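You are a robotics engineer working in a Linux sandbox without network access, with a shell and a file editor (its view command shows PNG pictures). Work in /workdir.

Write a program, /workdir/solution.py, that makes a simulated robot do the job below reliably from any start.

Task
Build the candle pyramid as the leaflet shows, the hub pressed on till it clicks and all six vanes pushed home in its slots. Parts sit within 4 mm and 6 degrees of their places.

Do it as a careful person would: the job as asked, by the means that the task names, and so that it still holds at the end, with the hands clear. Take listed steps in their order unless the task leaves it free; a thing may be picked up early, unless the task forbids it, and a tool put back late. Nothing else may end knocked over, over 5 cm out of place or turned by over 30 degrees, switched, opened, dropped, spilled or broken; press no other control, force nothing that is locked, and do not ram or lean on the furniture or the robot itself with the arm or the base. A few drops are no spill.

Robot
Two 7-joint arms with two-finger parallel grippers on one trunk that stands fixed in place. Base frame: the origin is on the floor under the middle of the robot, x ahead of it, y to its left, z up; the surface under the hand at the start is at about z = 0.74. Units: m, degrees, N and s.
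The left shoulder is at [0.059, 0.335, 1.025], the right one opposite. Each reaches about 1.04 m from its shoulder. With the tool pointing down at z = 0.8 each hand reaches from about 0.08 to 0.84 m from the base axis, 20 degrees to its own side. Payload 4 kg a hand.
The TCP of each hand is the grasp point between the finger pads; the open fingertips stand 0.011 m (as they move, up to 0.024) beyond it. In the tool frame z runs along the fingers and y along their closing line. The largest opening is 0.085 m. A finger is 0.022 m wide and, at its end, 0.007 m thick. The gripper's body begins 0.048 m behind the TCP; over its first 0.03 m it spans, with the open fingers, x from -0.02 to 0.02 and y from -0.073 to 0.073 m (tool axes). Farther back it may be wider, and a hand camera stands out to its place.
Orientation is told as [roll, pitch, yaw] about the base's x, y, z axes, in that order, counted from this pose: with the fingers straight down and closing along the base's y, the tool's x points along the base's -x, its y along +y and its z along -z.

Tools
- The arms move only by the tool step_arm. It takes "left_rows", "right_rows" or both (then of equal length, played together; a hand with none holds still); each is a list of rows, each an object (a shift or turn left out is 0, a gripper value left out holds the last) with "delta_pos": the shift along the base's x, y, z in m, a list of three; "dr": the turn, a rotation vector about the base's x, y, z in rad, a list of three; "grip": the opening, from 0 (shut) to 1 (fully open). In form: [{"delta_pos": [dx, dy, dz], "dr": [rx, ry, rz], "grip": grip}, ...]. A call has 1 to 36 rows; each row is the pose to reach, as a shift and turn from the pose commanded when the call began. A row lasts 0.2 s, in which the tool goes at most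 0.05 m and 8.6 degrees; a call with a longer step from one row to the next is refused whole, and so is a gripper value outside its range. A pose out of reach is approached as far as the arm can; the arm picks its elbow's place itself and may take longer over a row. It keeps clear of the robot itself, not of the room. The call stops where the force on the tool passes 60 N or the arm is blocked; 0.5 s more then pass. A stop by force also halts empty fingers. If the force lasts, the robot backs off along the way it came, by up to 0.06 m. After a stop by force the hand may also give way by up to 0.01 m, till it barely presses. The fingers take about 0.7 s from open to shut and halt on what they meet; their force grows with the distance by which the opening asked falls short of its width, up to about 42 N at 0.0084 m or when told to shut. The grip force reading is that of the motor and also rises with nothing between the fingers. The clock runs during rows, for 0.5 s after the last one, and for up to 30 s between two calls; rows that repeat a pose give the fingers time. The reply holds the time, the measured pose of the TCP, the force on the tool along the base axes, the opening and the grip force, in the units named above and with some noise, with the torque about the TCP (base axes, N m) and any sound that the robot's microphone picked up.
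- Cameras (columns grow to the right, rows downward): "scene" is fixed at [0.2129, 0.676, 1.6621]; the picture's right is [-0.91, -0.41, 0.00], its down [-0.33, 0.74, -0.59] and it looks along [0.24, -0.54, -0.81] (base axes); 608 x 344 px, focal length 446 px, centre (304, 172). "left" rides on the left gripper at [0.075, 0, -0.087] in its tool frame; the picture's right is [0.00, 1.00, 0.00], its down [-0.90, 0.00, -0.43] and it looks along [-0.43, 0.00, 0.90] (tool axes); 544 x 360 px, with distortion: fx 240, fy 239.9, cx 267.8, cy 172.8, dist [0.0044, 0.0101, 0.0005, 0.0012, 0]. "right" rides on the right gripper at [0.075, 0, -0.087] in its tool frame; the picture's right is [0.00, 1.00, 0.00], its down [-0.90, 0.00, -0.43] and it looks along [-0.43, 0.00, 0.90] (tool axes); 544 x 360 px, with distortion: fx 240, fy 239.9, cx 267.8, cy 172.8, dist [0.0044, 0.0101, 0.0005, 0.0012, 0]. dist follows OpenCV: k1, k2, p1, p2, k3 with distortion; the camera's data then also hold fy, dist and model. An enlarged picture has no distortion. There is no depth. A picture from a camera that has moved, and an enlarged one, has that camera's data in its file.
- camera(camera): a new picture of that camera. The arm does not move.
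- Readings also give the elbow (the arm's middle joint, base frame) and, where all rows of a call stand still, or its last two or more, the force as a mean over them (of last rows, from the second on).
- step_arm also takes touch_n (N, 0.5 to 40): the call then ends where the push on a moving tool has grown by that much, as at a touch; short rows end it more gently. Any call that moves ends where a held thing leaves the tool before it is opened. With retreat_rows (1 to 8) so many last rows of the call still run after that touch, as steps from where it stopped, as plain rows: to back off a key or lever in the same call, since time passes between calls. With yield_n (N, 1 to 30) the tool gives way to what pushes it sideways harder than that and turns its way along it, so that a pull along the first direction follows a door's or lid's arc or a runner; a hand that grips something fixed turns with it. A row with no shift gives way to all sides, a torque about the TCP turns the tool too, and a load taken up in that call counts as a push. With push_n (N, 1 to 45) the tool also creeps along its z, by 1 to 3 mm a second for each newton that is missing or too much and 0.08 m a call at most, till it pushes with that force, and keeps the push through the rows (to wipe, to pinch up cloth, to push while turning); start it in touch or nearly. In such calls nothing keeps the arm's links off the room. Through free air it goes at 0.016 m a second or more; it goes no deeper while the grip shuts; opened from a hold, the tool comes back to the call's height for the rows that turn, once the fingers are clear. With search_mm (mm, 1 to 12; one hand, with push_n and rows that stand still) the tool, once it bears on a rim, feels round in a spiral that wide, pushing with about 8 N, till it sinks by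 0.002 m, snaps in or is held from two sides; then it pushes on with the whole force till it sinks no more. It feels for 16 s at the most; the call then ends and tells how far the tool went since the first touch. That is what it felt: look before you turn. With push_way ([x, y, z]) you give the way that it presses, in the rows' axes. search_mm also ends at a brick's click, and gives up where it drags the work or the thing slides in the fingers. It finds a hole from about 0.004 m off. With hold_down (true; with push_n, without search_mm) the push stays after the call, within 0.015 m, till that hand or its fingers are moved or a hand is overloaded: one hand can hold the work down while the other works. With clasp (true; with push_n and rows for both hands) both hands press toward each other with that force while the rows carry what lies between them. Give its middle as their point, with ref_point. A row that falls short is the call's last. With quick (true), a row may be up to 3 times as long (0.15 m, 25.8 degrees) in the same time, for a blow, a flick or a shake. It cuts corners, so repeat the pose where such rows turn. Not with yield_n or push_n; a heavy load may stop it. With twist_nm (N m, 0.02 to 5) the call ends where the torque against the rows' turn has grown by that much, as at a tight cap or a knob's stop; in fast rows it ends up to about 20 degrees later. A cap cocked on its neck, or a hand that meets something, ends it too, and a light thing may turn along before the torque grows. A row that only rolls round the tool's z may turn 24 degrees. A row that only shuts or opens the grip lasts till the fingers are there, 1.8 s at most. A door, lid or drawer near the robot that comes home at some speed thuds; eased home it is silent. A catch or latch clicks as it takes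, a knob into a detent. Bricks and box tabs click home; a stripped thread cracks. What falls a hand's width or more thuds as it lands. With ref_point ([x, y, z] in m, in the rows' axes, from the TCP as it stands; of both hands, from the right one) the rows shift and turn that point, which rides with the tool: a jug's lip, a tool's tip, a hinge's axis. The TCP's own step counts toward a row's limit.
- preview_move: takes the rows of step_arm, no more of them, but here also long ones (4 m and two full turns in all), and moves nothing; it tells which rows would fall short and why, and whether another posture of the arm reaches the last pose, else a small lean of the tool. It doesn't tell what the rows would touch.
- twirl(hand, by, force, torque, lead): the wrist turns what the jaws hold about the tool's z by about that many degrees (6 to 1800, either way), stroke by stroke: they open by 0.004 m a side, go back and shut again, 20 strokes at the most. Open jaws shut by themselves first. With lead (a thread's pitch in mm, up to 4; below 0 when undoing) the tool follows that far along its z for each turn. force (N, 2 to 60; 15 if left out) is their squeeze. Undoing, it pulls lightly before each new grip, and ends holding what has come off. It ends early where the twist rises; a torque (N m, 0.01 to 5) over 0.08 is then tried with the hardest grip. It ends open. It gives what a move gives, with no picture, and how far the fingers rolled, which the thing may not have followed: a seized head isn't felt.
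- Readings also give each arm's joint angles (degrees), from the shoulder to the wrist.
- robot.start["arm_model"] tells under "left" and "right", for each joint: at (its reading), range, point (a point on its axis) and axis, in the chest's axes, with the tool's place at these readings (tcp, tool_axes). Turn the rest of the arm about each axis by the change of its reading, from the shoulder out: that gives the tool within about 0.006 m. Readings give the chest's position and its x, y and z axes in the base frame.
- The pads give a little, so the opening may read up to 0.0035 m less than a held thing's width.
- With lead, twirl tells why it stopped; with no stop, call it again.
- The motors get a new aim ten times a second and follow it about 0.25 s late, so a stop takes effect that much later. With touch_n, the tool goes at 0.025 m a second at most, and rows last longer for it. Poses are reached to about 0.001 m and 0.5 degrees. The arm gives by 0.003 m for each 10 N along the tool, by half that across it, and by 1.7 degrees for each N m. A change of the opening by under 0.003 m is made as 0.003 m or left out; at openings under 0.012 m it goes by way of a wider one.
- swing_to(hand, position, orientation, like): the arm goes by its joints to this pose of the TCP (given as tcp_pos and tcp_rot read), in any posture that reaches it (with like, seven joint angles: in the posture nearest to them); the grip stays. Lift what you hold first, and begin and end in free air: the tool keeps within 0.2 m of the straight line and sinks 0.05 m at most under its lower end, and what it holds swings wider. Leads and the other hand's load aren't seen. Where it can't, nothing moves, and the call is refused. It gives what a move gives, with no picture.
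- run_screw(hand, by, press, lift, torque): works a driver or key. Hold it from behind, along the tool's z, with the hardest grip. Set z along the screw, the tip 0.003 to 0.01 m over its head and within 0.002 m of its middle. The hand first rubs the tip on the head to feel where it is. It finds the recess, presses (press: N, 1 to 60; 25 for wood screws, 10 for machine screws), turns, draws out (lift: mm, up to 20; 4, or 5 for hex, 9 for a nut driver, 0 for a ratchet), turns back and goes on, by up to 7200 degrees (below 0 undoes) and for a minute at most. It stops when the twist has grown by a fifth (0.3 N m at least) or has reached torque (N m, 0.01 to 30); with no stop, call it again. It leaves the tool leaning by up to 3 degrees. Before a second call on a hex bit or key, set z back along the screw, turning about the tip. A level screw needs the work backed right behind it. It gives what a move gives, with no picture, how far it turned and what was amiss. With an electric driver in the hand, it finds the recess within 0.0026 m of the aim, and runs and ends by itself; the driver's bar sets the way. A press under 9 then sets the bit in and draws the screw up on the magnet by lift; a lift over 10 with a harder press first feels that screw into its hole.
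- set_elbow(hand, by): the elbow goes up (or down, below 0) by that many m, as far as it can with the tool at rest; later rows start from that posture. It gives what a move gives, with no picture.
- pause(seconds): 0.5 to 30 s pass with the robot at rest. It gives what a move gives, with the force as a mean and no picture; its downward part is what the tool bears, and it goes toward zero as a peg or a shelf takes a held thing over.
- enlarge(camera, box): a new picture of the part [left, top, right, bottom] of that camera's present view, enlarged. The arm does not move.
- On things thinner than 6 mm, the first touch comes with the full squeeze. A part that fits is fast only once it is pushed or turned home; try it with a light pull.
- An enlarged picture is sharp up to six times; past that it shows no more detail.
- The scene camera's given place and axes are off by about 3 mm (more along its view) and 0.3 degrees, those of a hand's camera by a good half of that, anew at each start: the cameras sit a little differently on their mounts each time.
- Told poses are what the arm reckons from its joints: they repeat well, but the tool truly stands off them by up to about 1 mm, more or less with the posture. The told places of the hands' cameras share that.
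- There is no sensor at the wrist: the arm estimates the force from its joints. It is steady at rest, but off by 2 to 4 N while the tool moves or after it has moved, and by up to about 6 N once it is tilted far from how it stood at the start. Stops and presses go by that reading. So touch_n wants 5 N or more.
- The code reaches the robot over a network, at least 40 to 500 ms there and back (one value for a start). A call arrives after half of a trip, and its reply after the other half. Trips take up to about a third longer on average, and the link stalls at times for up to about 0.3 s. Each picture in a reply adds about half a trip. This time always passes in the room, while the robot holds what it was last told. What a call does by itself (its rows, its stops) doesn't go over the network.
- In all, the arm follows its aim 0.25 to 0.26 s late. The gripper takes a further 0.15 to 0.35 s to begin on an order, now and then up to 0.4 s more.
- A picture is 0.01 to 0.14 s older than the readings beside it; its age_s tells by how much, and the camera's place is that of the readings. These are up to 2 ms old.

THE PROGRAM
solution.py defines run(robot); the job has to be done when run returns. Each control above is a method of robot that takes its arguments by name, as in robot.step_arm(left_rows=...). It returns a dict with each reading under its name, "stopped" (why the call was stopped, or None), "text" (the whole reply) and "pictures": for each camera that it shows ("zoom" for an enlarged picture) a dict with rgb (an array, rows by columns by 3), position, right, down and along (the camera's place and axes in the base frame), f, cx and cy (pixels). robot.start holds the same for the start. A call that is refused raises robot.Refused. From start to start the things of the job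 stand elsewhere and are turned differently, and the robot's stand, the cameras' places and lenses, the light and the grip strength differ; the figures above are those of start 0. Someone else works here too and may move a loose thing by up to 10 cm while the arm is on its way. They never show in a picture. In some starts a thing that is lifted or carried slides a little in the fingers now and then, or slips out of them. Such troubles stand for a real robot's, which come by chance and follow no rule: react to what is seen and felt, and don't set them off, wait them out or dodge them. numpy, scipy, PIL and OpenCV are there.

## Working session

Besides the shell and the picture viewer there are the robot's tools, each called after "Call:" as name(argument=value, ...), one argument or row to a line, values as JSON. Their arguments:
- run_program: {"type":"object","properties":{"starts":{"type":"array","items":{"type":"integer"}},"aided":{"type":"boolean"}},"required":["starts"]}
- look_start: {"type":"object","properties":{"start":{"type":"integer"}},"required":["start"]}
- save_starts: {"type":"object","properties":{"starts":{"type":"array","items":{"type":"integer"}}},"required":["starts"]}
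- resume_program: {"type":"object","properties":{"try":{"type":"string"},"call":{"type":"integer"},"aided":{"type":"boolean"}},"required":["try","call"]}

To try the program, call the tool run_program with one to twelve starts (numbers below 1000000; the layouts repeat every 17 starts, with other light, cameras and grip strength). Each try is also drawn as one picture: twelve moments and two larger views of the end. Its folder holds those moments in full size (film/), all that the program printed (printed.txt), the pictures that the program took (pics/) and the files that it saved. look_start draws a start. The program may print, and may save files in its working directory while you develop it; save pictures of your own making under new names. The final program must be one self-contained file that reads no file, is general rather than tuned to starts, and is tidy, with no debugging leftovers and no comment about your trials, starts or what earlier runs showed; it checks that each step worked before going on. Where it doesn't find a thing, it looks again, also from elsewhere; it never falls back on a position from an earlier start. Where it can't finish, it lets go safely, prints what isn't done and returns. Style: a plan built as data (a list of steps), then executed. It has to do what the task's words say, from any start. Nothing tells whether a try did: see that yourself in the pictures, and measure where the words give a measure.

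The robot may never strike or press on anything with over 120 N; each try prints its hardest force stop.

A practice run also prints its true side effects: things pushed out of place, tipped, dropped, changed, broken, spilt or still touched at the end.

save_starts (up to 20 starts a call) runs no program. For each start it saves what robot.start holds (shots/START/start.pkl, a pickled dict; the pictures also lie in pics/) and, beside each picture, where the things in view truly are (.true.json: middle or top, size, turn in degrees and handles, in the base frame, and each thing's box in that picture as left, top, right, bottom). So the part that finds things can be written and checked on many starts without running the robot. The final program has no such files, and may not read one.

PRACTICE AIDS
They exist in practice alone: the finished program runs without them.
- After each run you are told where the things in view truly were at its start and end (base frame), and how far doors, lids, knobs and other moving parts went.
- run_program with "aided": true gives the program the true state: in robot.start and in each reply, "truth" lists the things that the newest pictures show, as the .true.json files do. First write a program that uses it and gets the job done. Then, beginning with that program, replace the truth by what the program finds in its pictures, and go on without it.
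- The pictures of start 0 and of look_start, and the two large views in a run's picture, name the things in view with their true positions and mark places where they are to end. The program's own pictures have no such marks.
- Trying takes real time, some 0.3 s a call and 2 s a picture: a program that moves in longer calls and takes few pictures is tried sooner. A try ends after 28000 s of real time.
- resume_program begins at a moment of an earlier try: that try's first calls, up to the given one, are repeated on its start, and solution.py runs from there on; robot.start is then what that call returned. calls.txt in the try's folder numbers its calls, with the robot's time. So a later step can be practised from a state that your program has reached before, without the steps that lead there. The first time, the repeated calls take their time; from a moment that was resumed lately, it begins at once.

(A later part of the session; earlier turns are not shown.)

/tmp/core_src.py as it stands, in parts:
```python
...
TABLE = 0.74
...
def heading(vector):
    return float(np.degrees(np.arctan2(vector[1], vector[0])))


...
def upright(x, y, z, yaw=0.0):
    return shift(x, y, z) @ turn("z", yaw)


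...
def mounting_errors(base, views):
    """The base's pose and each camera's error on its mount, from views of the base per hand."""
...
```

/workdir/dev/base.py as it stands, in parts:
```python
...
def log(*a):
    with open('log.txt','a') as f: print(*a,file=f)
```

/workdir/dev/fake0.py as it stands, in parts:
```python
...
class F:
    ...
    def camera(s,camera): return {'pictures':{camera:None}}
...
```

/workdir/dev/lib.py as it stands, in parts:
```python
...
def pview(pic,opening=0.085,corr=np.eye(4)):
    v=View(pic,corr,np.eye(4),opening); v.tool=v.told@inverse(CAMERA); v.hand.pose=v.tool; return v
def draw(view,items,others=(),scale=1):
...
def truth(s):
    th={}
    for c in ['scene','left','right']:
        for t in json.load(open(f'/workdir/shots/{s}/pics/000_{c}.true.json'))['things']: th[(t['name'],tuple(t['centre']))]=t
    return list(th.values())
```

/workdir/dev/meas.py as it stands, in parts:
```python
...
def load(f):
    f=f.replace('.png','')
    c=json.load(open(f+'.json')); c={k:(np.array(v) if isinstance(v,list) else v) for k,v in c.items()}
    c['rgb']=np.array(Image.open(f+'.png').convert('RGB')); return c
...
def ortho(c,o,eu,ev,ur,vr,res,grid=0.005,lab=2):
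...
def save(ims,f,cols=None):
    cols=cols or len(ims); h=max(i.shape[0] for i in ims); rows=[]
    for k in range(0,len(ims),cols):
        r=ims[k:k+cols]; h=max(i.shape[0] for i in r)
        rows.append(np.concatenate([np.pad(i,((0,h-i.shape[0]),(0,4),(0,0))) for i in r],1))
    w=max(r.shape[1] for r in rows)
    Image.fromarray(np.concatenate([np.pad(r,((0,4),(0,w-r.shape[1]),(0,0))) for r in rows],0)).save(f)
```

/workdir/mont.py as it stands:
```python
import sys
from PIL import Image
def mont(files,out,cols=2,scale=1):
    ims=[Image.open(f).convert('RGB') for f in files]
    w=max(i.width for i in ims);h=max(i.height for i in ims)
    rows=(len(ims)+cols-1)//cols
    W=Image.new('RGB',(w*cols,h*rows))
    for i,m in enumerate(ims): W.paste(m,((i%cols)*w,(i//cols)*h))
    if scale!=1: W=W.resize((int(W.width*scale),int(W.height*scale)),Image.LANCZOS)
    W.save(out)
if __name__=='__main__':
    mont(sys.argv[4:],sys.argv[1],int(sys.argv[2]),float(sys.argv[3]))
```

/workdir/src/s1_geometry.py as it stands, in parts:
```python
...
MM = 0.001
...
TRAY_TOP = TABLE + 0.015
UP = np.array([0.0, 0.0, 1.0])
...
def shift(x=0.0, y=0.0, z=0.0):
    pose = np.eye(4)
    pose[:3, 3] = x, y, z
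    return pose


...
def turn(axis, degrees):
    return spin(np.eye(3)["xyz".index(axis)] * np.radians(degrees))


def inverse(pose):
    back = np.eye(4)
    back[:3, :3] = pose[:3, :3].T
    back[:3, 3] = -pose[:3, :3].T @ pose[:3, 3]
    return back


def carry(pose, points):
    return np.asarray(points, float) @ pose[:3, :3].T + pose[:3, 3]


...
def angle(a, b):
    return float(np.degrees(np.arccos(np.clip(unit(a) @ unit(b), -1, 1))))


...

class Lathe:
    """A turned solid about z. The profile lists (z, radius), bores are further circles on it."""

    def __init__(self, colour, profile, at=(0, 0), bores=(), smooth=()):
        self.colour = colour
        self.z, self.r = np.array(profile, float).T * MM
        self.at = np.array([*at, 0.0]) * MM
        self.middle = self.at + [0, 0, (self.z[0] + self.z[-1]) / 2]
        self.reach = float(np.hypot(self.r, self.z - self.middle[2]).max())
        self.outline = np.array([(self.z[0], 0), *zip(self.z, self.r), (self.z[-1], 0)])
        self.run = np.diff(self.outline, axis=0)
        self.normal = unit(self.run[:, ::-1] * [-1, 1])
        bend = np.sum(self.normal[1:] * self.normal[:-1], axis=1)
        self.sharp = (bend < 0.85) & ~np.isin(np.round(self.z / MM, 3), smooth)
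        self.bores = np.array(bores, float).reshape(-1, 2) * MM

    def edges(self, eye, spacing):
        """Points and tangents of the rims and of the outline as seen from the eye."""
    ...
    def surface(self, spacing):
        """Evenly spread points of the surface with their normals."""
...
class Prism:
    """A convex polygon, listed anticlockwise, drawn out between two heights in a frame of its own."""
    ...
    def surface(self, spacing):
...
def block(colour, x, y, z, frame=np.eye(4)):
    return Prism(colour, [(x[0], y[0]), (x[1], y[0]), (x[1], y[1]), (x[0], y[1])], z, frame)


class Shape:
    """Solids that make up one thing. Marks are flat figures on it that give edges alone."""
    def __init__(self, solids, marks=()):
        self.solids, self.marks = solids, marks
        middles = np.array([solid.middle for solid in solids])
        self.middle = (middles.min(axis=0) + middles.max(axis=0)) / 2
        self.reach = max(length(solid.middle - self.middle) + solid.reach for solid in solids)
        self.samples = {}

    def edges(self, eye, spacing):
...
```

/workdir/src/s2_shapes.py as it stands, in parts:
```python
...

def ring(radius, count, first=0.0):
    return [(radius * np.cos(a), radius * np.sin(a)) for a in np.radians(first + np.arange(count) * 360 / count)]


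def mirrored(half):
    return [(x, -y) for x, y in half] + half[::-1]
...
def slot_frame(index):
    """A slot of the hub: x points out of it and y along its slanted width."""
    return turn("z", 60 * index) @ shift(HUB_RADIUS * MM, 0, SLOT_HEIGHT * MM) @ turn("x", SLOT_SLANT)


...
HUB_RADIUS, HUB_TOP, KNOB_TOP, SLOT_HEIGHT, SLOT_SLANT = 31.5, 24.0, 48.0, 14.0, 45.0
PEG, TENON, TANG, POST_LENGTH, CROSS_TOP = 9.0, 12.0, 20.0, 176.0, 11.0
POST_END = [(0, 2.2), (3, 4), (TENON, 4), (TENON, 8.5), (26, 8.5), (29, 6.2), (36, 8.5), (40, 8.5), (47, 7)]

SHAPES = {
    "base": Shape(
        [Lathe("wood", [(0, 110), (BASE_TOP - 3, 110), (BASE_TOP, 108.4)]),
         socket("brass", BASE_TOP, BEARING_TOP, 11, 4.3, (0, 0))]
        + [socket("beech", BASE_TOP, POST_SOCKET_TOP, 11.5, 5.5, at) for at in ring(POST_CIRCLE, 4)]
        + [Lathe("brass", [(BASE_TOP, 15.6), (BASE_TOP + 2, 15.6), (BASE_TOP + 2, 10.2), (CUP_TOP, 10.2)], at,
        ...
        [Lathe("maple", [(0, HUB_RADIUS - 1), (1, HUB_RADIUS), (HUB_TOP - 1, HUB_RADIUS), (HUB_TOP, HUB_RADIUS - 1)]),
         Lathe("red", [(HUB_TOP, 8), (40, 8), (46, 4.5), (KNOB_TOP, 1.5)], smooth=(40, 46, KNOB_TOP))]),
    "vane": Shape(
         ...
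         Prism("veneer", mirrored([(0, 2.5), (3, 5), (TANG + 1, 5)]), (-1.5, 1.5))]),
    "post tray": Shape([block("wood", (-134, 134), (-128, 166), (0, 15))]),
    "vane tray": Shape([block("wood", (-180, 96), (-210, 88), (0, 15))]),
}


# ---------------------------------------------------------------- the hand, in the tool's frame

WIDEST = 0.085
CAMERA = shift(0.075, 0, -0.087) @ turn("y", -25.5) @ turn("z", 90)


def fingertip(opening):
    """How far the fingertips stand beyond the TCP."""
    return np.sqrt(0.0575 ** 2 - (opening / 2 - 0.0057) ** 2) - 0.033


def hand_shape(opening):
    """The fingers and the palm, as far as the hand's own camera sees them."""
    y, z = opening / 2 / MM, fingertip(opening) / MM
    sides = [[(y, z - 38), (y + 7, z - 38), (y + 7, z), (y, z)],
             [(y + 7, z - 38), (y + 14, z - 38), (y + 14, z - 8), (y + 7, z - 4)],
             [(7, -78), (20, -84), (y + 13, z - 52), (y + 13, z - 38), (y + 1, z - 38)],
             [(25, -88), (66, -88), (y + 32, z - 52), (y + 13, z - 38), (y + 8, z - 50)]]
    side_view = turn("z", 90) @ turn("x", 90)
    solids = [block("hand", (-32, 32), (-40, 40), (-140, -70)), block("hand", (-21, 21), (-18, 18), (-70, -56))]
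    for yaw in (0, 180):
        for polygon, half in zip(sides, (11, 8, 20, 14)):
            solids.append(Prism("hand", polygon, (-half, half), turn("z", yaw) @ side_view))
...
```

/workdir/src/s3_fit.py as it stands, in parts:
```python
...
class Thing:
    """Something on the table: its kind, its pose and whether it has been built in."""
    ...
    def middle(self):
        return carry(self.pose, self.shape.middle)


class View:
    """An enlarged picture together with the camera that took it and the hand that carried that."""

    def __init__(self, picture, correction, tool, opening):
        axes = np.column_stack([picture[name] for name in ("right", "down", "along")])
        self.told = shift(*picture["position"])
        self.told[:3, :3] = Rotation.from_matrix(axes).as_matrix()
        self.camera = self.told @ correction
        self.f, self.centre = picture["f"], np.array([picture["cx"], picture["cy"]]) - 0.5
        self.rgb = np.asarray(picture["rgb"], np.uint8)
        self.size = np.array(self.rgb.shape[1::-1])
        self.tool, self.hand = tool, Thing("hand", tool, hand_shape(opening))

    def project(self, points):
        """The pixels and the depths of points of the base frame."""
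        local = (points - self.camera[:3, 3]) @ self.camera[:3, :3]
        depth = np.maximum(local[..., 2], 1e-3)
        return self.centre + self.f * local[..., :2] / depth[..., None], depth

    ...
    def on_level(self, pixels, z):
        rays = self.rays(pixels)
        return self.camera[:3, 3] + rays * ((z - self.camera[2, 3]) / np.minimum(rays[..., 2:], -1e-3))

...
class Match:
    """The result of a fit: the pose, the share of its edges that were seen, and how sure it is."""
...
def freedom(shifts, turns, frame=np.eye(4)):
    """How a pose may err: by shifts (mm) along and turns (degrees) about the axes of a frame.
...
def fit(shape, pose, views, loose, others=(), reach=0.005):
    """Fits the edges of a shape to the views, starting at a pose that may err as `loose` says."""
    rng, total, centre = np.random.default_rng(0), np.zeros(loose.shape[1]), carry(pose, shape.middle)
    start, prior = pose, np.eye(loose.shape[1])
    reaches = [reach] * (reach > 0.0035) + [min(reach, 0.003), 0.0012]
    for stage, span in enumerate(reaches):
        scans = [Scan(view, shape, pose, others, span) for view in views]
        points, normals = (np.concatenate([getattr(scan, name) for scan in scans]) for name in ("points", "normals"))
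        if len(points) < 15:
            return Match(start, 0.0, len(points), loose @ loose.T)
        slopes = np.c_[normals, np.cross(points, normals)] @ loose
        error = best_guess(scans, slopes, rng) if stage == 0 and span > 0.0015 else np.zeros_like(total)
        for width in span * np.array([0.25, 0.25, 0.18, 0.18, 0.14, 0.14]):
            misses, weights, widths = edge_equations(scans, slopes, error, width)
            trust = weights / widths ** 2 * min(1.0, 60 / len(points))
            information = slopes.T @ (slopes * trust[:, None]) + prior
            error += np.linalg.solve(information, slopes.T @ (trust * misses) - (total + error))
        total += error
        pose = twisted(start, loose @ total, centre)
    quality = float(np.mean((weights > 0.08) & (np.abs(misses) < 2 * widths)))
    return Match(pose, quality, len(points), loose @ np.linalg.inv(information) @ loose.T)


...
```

View /workdir/pics/m.png

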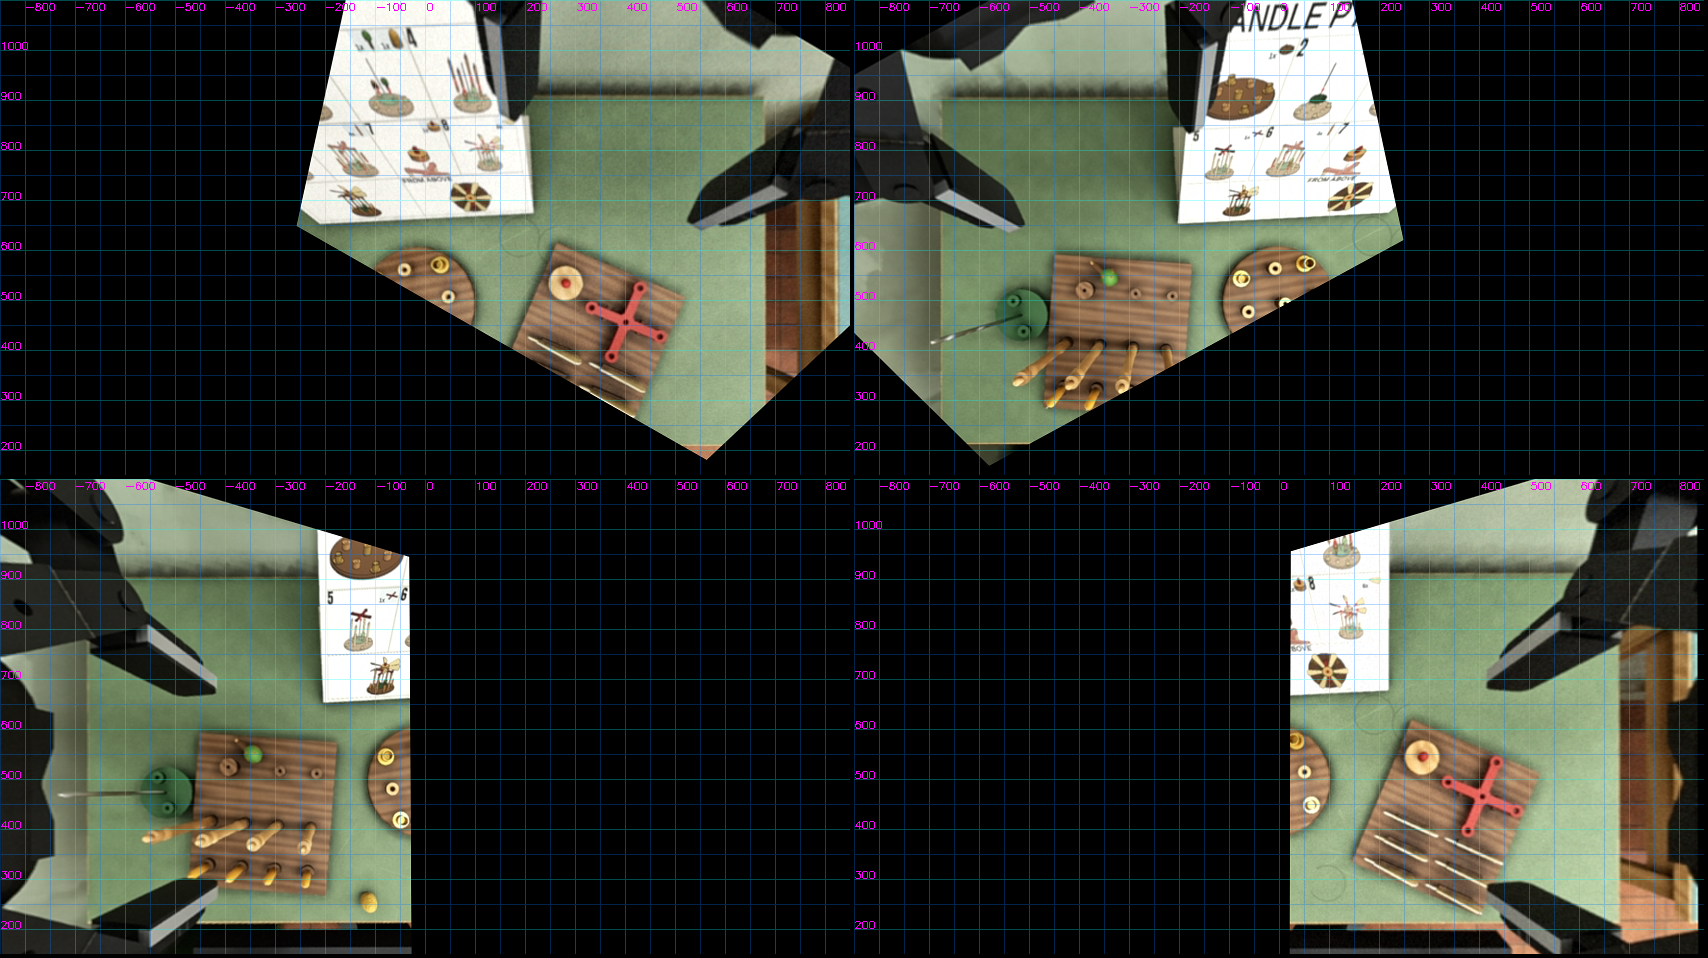

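```bash
cd /workdir/dev && cat >> lib.py <<'EOF'
def dataset(s):
    f=f'/tmp/ds{s}.pkl'
    d=pickle.load(open(f'/workdir/runs/008_start{s}/data.pkl','rb')); tr=truth(s%17)
    b=[t for t in tr if t['name']=='pyramid base'][0]
    V={h:[pview(x[3]) for x in d if x[1]==h and x[0]=='cal'] for h in('left','right')}
    if not os.path.exists(f): pickle.dump(mounting_errors(upright(b['centre'][0],b['centre'][1],TABLE,b['yaw']),V),open(f,'wb'))
    T,E=pickle.load(open(f,'rb'))
    S=[]
    for x in d:
        if x[0]=='survey': v=pview(x[3],corr=E[x[1]]); v.side=x[1]; S.append(v)
    return T,E,S,tr
def vortho(v,T,ur,vr,res,grid=0.01,lab=2):
    c=dict(rgb=v.rgb,position=v.camera[:3,3],right=v.camera[:3,0],down=v.camera[:3,1],along=v.camera[:3,2],f=v.f,cx=v.centre[0]+.5,cy=v.centre[1]+.5)
    return ortho(c,T[:3,3],T[:3,0],T[:3,1],ur,vr,res,grid,lab)
EOF
cat > t4.py <<'EOF'
from lib import *
from meas import load
tr=truth(0)
P=np.array([t['centre'] for t in tr if t['name']=='turned post']); c=P.mean(0); yaw=heading(P[np.argmin(P[:,1])]-P[np.argmax(P[:,1])]); print(c,yaw)
Tl=upright(c[0],c[1],0.755,yaw)
cr=[t for t in tr if t['name']=='pyramid cross'][0]; Tr=upright(*cr['centre'][:2],0.755,cr['yaw'])
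T,E,S,_=dataset(17)
ims=[vortho(S[k],Tl,(-.16,.16),(-.15,.19),0.0005) for k in(3,4)]+[vortho(S[k],Tr,(-.2,.12),(-.23,.11),0.0005) for k in(0,1)]
save(ims,'/workdir/pics/m.png',2)
EOF
python3 t4.py; cd ..; python3 mont.py pics/m2.png 4 0.9 runs/003_start0/pics/{011,014,015,016,022,023,028,029}_zoom.png runs/004_start0/pics/{110,062,081,042}_zoom.png
```

```text
[0.4482 0.315  0.844 ] -88.80651057601797
```

View /workdir/pics/m.png

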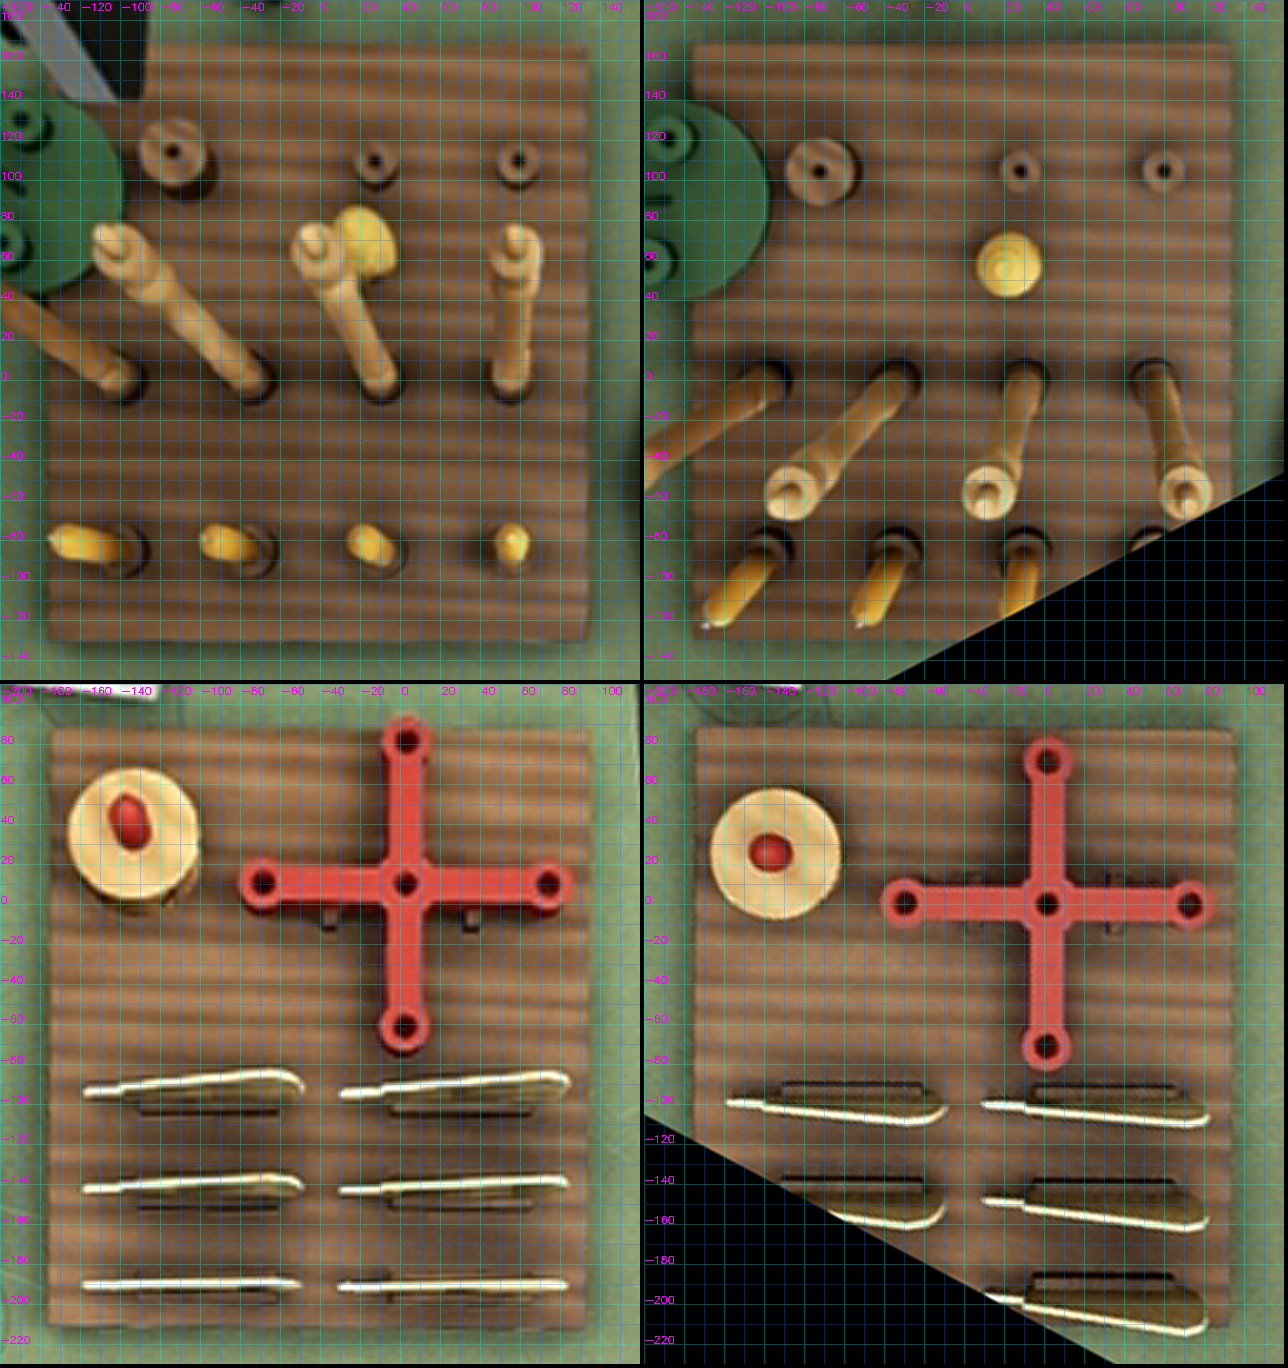

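View /workdir/pics/m2.png

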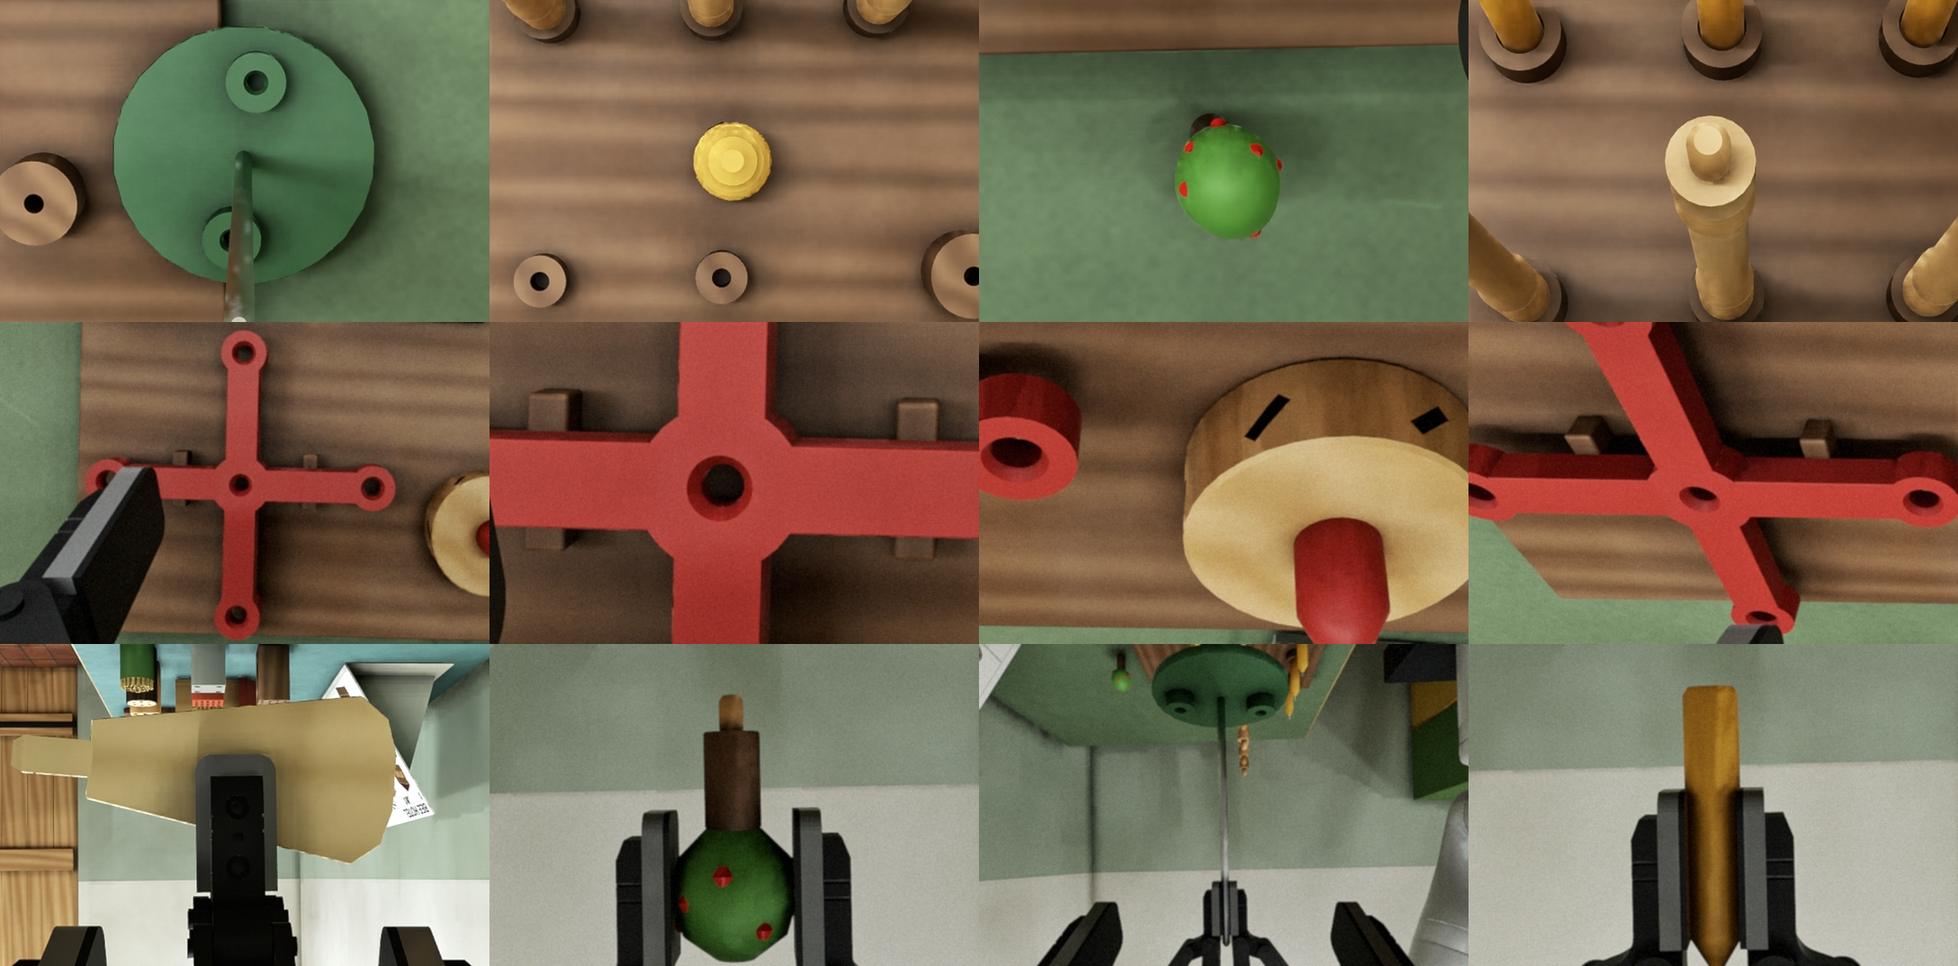

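```bash
cd /workdir && python3 - <<'EOF'
p='src/s1_geometry.py'
s=open(p).read()
s=s.replace('''        self.bores = np.array(bores, float).reshape(-1, 2) * MM
''','''        self.bores = np.array(bores, float).reshape(-1, 2) * MM
        self.corners = self.at + [(x, y, z) for z, r in zip(self.z, self.r) for x, y in ring(r, 16)]
''')
s=s.replace('''class Lathe:''','''def ring(radius, count, first=0.0):
    return [(radius * np.cos(a), radius * np.sin(a)) for a in np.radians(first + np.arange(count) * 360 / count)]


class Lathe:''')
s=s.replace('''        self.samples = {}
''','''        self.corners = np.concatenate([solid.corners for solid in solids])
        self.samples = {}
''')
open(p,'w').write(s)
p='src/s2_shapes.py'
s=open(p).read()
s=s.replace('''def ring(radius, count, first=0.0):
    return [(radius * np.cos(a), radius * np.sin(a)) for a in np.radians(first + np.arange(count) * 360 / count)]


''','')
a=s.index('    "post tray"'); b=s.index('# ---------------------------------------------------------------- the hand')
s=s[:a]+'''    "post tray": Shape(
        [block("wood", (-135, 135), (-130, 167), (-15, 0))]
        + [Lathe("wood", [(0, radius), (height, radius)], (x, y)) for x, y, radius, height in
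           [(x, 0, 11.5, 13) for x in POST_ROW] + [(x, -85, 12, 9) for x in POST_ROW]
           + [(-71, 104, 16.5, 17), (29, 104, 10, 10), (99, 104, 10, 10)]]),
    "vane tray": Shape(
        [block("wood", (-175, 92), (-210, 88), (-15, 0))]
        + [block("wood", (x - 3.5, x + 3.5), (-14, 14), (0, 10)) for x in (-35, 35)]
        + [block("wood", (x + 24, x + 94), (y + side - 2.5, y + side + 2.5), (0, 9))
           for x, y in VANE_RACKS for side in (-4.5, 4.5)]),
    "leaflet": Shape([Prism("paper", [(0, 0), (210, 0), (105, 278)], (-210, 210), turn("x", 90))]),
}

# What each tray keeps, and where.
KEPT = {
    "post tray": [("post", shift(x * MM, 0, MM)) for x in POST_ROW]
    + [("candle", shift(x * MM, -85 * MM, 0)) for x in POST_ROW],
    "vane tray": [("cross", shift(0, 0, 10 * MM))]
    + [("vane", shift(x * MM, y * MM, 7.5 * MM) @ turn("y", -9.8) @ turn("x", 90)) for x, y in VANE_RACKS],
}

# The tilts about y at which a loose part comes to rest.
RESTS = {"turntable": (0, 18, 36, 105), "tree": (0, 78), "skep": (0, 98), "post": (0, 90), "candle": (0, 90),
         "cross": (0,), "hub": (0, 90, 135), "vane": (0,)}


'''+s[b:]
s=s.replace('''POST_END =''','''POST_ROW, VANE_RACKS = (-96, -32, 32, 96), list(itertools.product((-31, -156), (-97, -144, -191)))
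POST_END =''')
s=s.replace('''smooth=(40, 46, KNOB_TOP))]),''','''smooth=(40, 46, KNOB_TOP))],
        [block("slot", (-0.1, 0.1), (-5.5, 5.5), (-1.8, 1.8), slot_frame(k)) for k in range(6)]),''')
open(p,'w').write(s)
p='src/s3_fit.py'
s=open(p).read()
s=s.replace('''    quality = float(np.mean((weights > 0.08) & (np.abs(misses) < 2 * widths)))
    return Match(pose, quality,''','''    return Match(pose, float(np.mean(np.minimum(weights / 0.5, 1))),''')
s=s.replace('''picture, correction, tool, opening):''','''picture, side, correction, tool, opening):''')
s=s.replace('''        self.tool, self.hand = tool, Thing''','''        self.side, self.tool, self.hand = side, tool, Thing''')
open(p,'w').write(s)
p='dev/lib.py'
s=open(p).read()
s=s.replace("View(pic,corr,","View(pic,None,corr,")
open(p,'w').write(s)
EOF
cat > src/s4_search.py <<'EOF'


# ---------------------------------------------------------------- finding by colour

# Mean and spread of log(red / green), log(blue / green) and log(green), once the table is a standard green.
TABLE_GREEN = np.array([125.0, 145.0, 105.0])
COLOURS = {
    "table": ((-0.14, -0.30, 5.0), (0.04, 0.05, 0.25)),
    "wood": ((0.30, -0.32, 4.6), (0.06, 0.07, 0.30)),
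    "paper": ((0.0, -0.02, 5.5), (0.04, 0.05, 0.15)),
    "red": ((1.0, -0.1, 4.2), (0.2, 0.1, 0.3)),
    "wax": ((0.3, -0.9, 5.0), (0.1, 0.25, 0.3)),
    "brass": ((0.2, -0.8, 5.1), (0.12, 0.3, 0.35)),
    "beech": ((0.28, -0.55, 5.0), (0.1, 0.15, 0.3)),
    "maple": ((0.2, -0.45, 5.25), (0.08, 0.12, 0.2)),
    "veneer": ((0.1, -0.4, 5.2), (0.08, 0.15, 0.4)),
    "straw": ((0.18, -0.7, 5.2), (0.08, 0.2, 0.3)),
    "leaf": ((-0.45, -0.8, 4.9), (0.12, 0.2, 0.3)),
    "fir": ((-0.5, -0.45, 4.6), (0.12, 0.1, 0.3)),
    "bark": ((0.35, -0.35, 4.1), (0.15, 0.15, 0.35)),
}


def white_balance(views):
    """The gains that turn the table in these views into the standard green."""
    pixels = np.concatenate([view.rgb[::4, ::4].reshape(-1, 3) for view in views]).astype(float)
    green = (pixels[:, 1] ** 2 > 1.25 * pixels[:, 0] * pixels[:, 2]) & (pixels[:, 1] > np.maximum(pixels[:, 0], 60))
    return TABLE_GREEN / np.median(pixels[green], axis=0) if green.sum() > 100 else np.ones(3)


def covered(view, things):
    """The pixels that the hand and the things take up, apart from the dark wood that parts lie on."""
    mask = np.zeros(view.rgb.shape[:2], np.uint8)
    for thing in [view.hand, *things]:
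        for solid in thing.shape.solids:
            pixels, depth = view.project(carry(thing.pose, solid.corners))
            if solid.colour != "wood" and (depth > 0.01).sum() > 2:
                cv2.fillConvexPoly(mask, cv2.convexHull(np.rint(pixels[depth > 0.01]).astype(np.int32)), 1)
    return cv2.dilate(mask, np.ones((5, 5), np.uint8)) > 0


def evidence(view, gains, colours, things):
    """Per colour a map from -1 (something else) over 0 (hidden, or a known thing) to 1, framed by zeros."""
    logs = np.log(cv2.GaussianBlur(view.rgb, (0, 0), 0.7).astype(np.float32) * gains.astype(np.float32) + 10)
    features = logs[..., 0] - logs[..., 1], logs[..., 2] - logs[..., 1], logs[..., 1]

    def likelihood(colour):
        return sum(-0.5 * ((feature - mean) / spread) ** 2 - float(np.log(spread))
                   for feature, mean, spread in zip(features, *COLOURS[colour]))

    ground = {name: likelihood(name) for name in ("table", "wood")}
    seen, maps = ~covered(view, things), []
    for colour in colours:
        rival = np.max([value for name, value in ground.items() if name != colour], axis=0).clip(0.5)
        maps.append(np.pad(np.clip((likelihood(colour) - rival) / 2, -1, 1) * seen, 1))
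    return np.array(maps, np.float32)


class Pattern:
    """The coloured surface of one or more shapes, as a few weighted points."""

    def __init__(self, members, rng):
        found = [(shape.surface(min(0.008, shape.reach / 14)), pose) for shape, pose in members]
        points = np.concatenate([carry(pose, part[0]) for part, pose in found])
        normals = np.concatenate([part[1] @ pose[:3, :3].T for part, pose in found])
        colours = np.concatenate([part[2] for part, _ in found])
        self.colours = [name for name in COLOURS if np.sum(colours == name) > 12]
        groups = [rng.permutation(np.flatnonzero(colours == name))[:200 // len(self.colours)] for name in self.colours]
        chosen = np.concatenate(groups)
        self.points, self.normals = points[chosen].astype(np.float32), normals[chosen].astype(np.float32)
        self.colour = np.repeat(np.arange(len(groups)), [len(group) for group in groups])
        self.weights = (4 / np.bincount(self.colour)[self.colour] / len(groups)).astype(np.float32)

    def scores(self, poses, views, maps, every=1):
        """For each pose about the number of views that bear it out."""
        points, normals, total = self.points[::every], self.normals[::every], 0.0
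        for view, table in zip(views, maps):
            seen = (inverse(view.camera) @ poses).astype(np.float32)
            x, y, z = (seen[:, k, :3] @ points.T + seen[:, k, 3:] for k in range(3))
            facing = -(x * (seen[:, 0, :3] @ normals.T) + y * (seen[:, 1, :3] @ normals.T)
                       + z * (seen[:, 2, :3] @ normals.T)) / np.sqrt(x * x + y * y + z * z)
            scale = np.float32(view.f) / np.maximum(z, 1e-3)
            u, v = (np.clip(flat * scale + float(centre) + 1.5, 0, size + 1).astype(np.int32)
                    for flat, centre, size in zip((x, y), view.centre, view.size))
            total = total + (table[self.colour[::every], v, u] * facing.clip(0)) @ self.weights[::every] * every
        return total


def spins(vectors):
    poses = np.tile(np.eye(4), (len(vectors), 1, 1))
    poses[:, :3, :3] = Rotation.from_rotvec(vectors).as_matrix()
    return poses


def search(kind, views, gains, known):
    """Poses at which the colours of the views suggest a thing of this kind, with their scores, best first."""
    rng, shape, loose = np.random.default_rng(len(views)), SHAPES[kind], kind in RESTS
    pattern = Pattern([(shape, np.eye(4))] + [(SHAPES[name], pose) for name, pose in KEPT.get(kind, ())], rng)
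    maps = [evidence(view, gains[view.side], pattern.colours, known) for view in views]

    def settled(poses, lift):
        lowest = (poses[:, 2, :3] @ shape.corners.T).min(axis=1) + poses[:, 2, 3]
        poses[:, 2, 3] += TABLE + np.clip(lift(lowest - TABLE), 0, (TRAY_TOP - TABLE + MM) * loose) - lowest
        return poses

    # Each guess puts a point of the pattern on the ray of a pixel that has its colour.
    guesses = []
    for view, table in zip(views, maps):
        for colour in range(len(pattern.colours)):
            pixels = np.argwhere(table[colour] > 0.5)[:, ::-1] - 1
            count = min(len(pixels), 5000 // len(views) // len(pattern.colours))
            if count:
                tilts, yaws, rolls = np.radians(rng.choice(RESTS.get(kind, (0,)), count)), *rng.uniform(0, 7, (2, count))
                poses = spins(yaws[:, None] * UP) @ spins(tilts[:, None] * [0, 1, 0]) @ spins(rolls[:, None] * UP)
                poses = settled(poses, lambda height: rng.choice([0, TRAY_TOP - TABLE], len(height)))
                anchors = pattern.points[rng.choice(np.flatnonzero(pattern.colour == colour), count)]
                anchors = (poses[:, :3, :3] @ anchors[..., None])[..., 0] + poses[:, :3, 3]
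                poses[:, :3, 3] += view.on_level(pixels[rng.choice(len(pixels), count)], anchors[:, 2:]) - anchors
                guesses.append(poses[on_table(poses[:, :3, 3])])
    if not sum(len(poses) for poses in guesses):
        return []
    poses = np.concatenate(guesses)
    poses = poses[np.argsort(-pattern.scores(poses, views, maps, every=4))[:32]]

    # Each of the best guesses then climbs by itself.
    for size in np.geomspace(1.0, 0.08, 16):
        draws = rng.normal(size=(len(poses), 10, 6)) * size * (np.arange(10) > 0)[:, None]
        draws = (draws * (rng.random(draws.shape) < 0.6)).reshape(-1, 6)
        children = np.repeat(poses, 10, axis=0)
        middles = children[:, :3, :3] @ shape.middle + children[:, :3, 3]
        children = spins(draws[:, 3:] * [0.2 * loose, 0.2 * loose, 0.35]) @ children
        children[:, :3, 3] = middles - children[:, :3, :3] @ shape.middle + draws[:, :3] * min(0.25 * shape.reach, 0.03)
        children = settled(children, lambda height: height)
        scores = pattern.scores(children, views, maps).reshape(-1, 10)
        poses, scores = children[10 * np.arange(len(poses)) + scores.argmax(axis=1)], scores.max(axis=1)
        if size < 0.4:
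            order = np.argsort(-scores)[:16]
            poses, scores = poses[order], scores[order]
    return list(zip(poses, scores))


def on_table(points):
    return (points[..., 0] > 0.2) & (points[..., 0] < 0.92) & (np.abs(points[..., 1]) < 0.69)
EOF
cat > dev/t6.py <<'EOF'
from lib import *
ims=[]
def world(s,verbose=True):
    T,E,S,tr=dataset(s)
    gains={h:white_balance([v for v in S if v.side==h]) for h in E}
    known=[]
    for kind in ('leaflet','post tray','vane tray','base','hub','turntable','tree','skep'):
        t=time.time(); r=search(kind,S,gains,known); t1=time.time()-t
        pose,sc=r[0]
        if kind not in RESTS:
            m=fit(SHAPES[kind],pose,S,freedom([4,4,.5],[.1,.1,2],pose),known,reach=0.012); pose=m.pose
        else: m=fit(SHAPES[kind],pose,S,freedom([2,2,2],[4,4,4],pose@shift(*SHAPES[kind].middle)),known,reach=0.006)
        th=Thing(kind,pose); known.append(th); th.score=sc
        name={'base':'pyramid base','turntable':'pyramid turntable','tree':'apple tree figure','skep':'skep figure'}.get(kind)
        tt=[x for x in tr if x['name']==name]
        if verbose: print(s,kind,'sc %.2f q %.2f'%(sc,m.quality),np.round(th.middle()*1e3),'yaw %.0f tilt %.0f'%(heading(pose[:3,0]),angle(pose[:3,2],UP)),*([np.round((th.middle()-tt[0]['centre'])*1e3),tt[0]['tilt']] if tt else []),'t %.1f %.1f'%(t1,time.time()-t-t1))
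        q=[]
        for k,p in KEPT.get(kind,()):
            p=pose@p; m=fit(SHAPES[k],p,S,freedom([1.5,1.5,1],[1,1,1],p),known,reach=0.003); known.append(Thing(k,m.pose)); q.append(round(m.quality,2))
        if q and verbose: print('   ',q)
    return S,gains,known
if __name__=='__main__':
    for s in map(int,sys.argv[1:]):
        S,gains,known=world(s)
        ims+=[draw(S[k],[(t.shape,t.pose) for t in known],known,scale=1.6) for k in(0,3)]
    save(ims,'/workdir/pics/m.png',2)
EOF
cd dev; OMP_NUM_THREADS=1 python3 t6.py 17 20
```

```text
17 leaflet sc 1.75 q 0.12 [848.  27. 879.] yaw 16 tilt 0 t 0.1 0.1
17 post tray sc 2.27 q 0.44 [458. 315. 756.] yaw -89 tilt 0 t 0.1 0.1
    [0.55, 0.64, 0.6, 0.61, 0.6, 0.65, 0.55, 0.6]
17 vane tray sc 2.53 q 0.44 [ 448. -254.  754.] yaw -91 tilt 0 t 0.1 0.1
    [0.66, 0.6, 0.63, 0.65, 0.57, 0.54, 0.56]
17 base sc 3.05 q 0.63 [395.  42. 757.] yaw 86 tilt 0 [ 0.  1. -1.] 0 t 0.1 0.2
17 hub sc 1.15 q 0.49 [ 573. -158.  782.] yaw 143 tilt 13 t 0.1 0.1
17 turntable sc 5.13 q 0.30 [536. 468. 802.] yaw -115 tilt 3 [  0.   8. -42.] 0 t 0.1 0.1
17 tree sc 1.51 q 0.09 [ 639. -687.  759.] yaw 80 tilt 96 [   -8. -1029.   -14.] 0 t 0.2 0.1
17 skep sc 4.03 q 0.25 [511. 289. 771.] yaw 154 tilt 100 [ 2. -2. -6.] 0 t 0.1 0.1
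20 leaflet sc 1.78 q 0.50 [769.  -2. 879.] yaw -177 tilt 0 t 0.1 0.1
20 post tray sc 2.52 q 0.45 [422. 321. 756.] yaw -94 tilt 0 t 0.2 0.2
    [0.49, 0.55, 0.6, 0.49, 0.6, 0.68, 0.58, 0.58]
20 vane tray sc 2.81 q 0.38 [ 386. -324.  754.] yaw -113 tilt 0 t 0.2 0.2
    [0.43, 0.49, 0.38, 0.43, 0.42, 0.39, 0.45]
20 base sc 4.28 q 0.44 [496.   7. 757.] yaw 13 tilt 0 [ 1.  1. -1.] 0 t 0.2 0.2
20 hub sc 1.25 q 0.52 [ 539. -283.  781.] yaw 101 tilt 8 t 0.1 0.1
20 turntable sc 5.06 q 0.31 [476. 499. 801.] yaw 82 tilt 6 [  3.  -5. -43.] 0 t 0.1 0.1
20 tree sc 0.97 q 0.17 [ 729. -697.  756.] yaw 165 tilt 62 [  174. -1044.   -11.] 78 t 0.1 0.1
20 skep sc 3.16 q 0.19 [261. 118. 757.] yaw 156 tilt 111 [ 0.  3. -5.] 0 t 0.1 0.1
```

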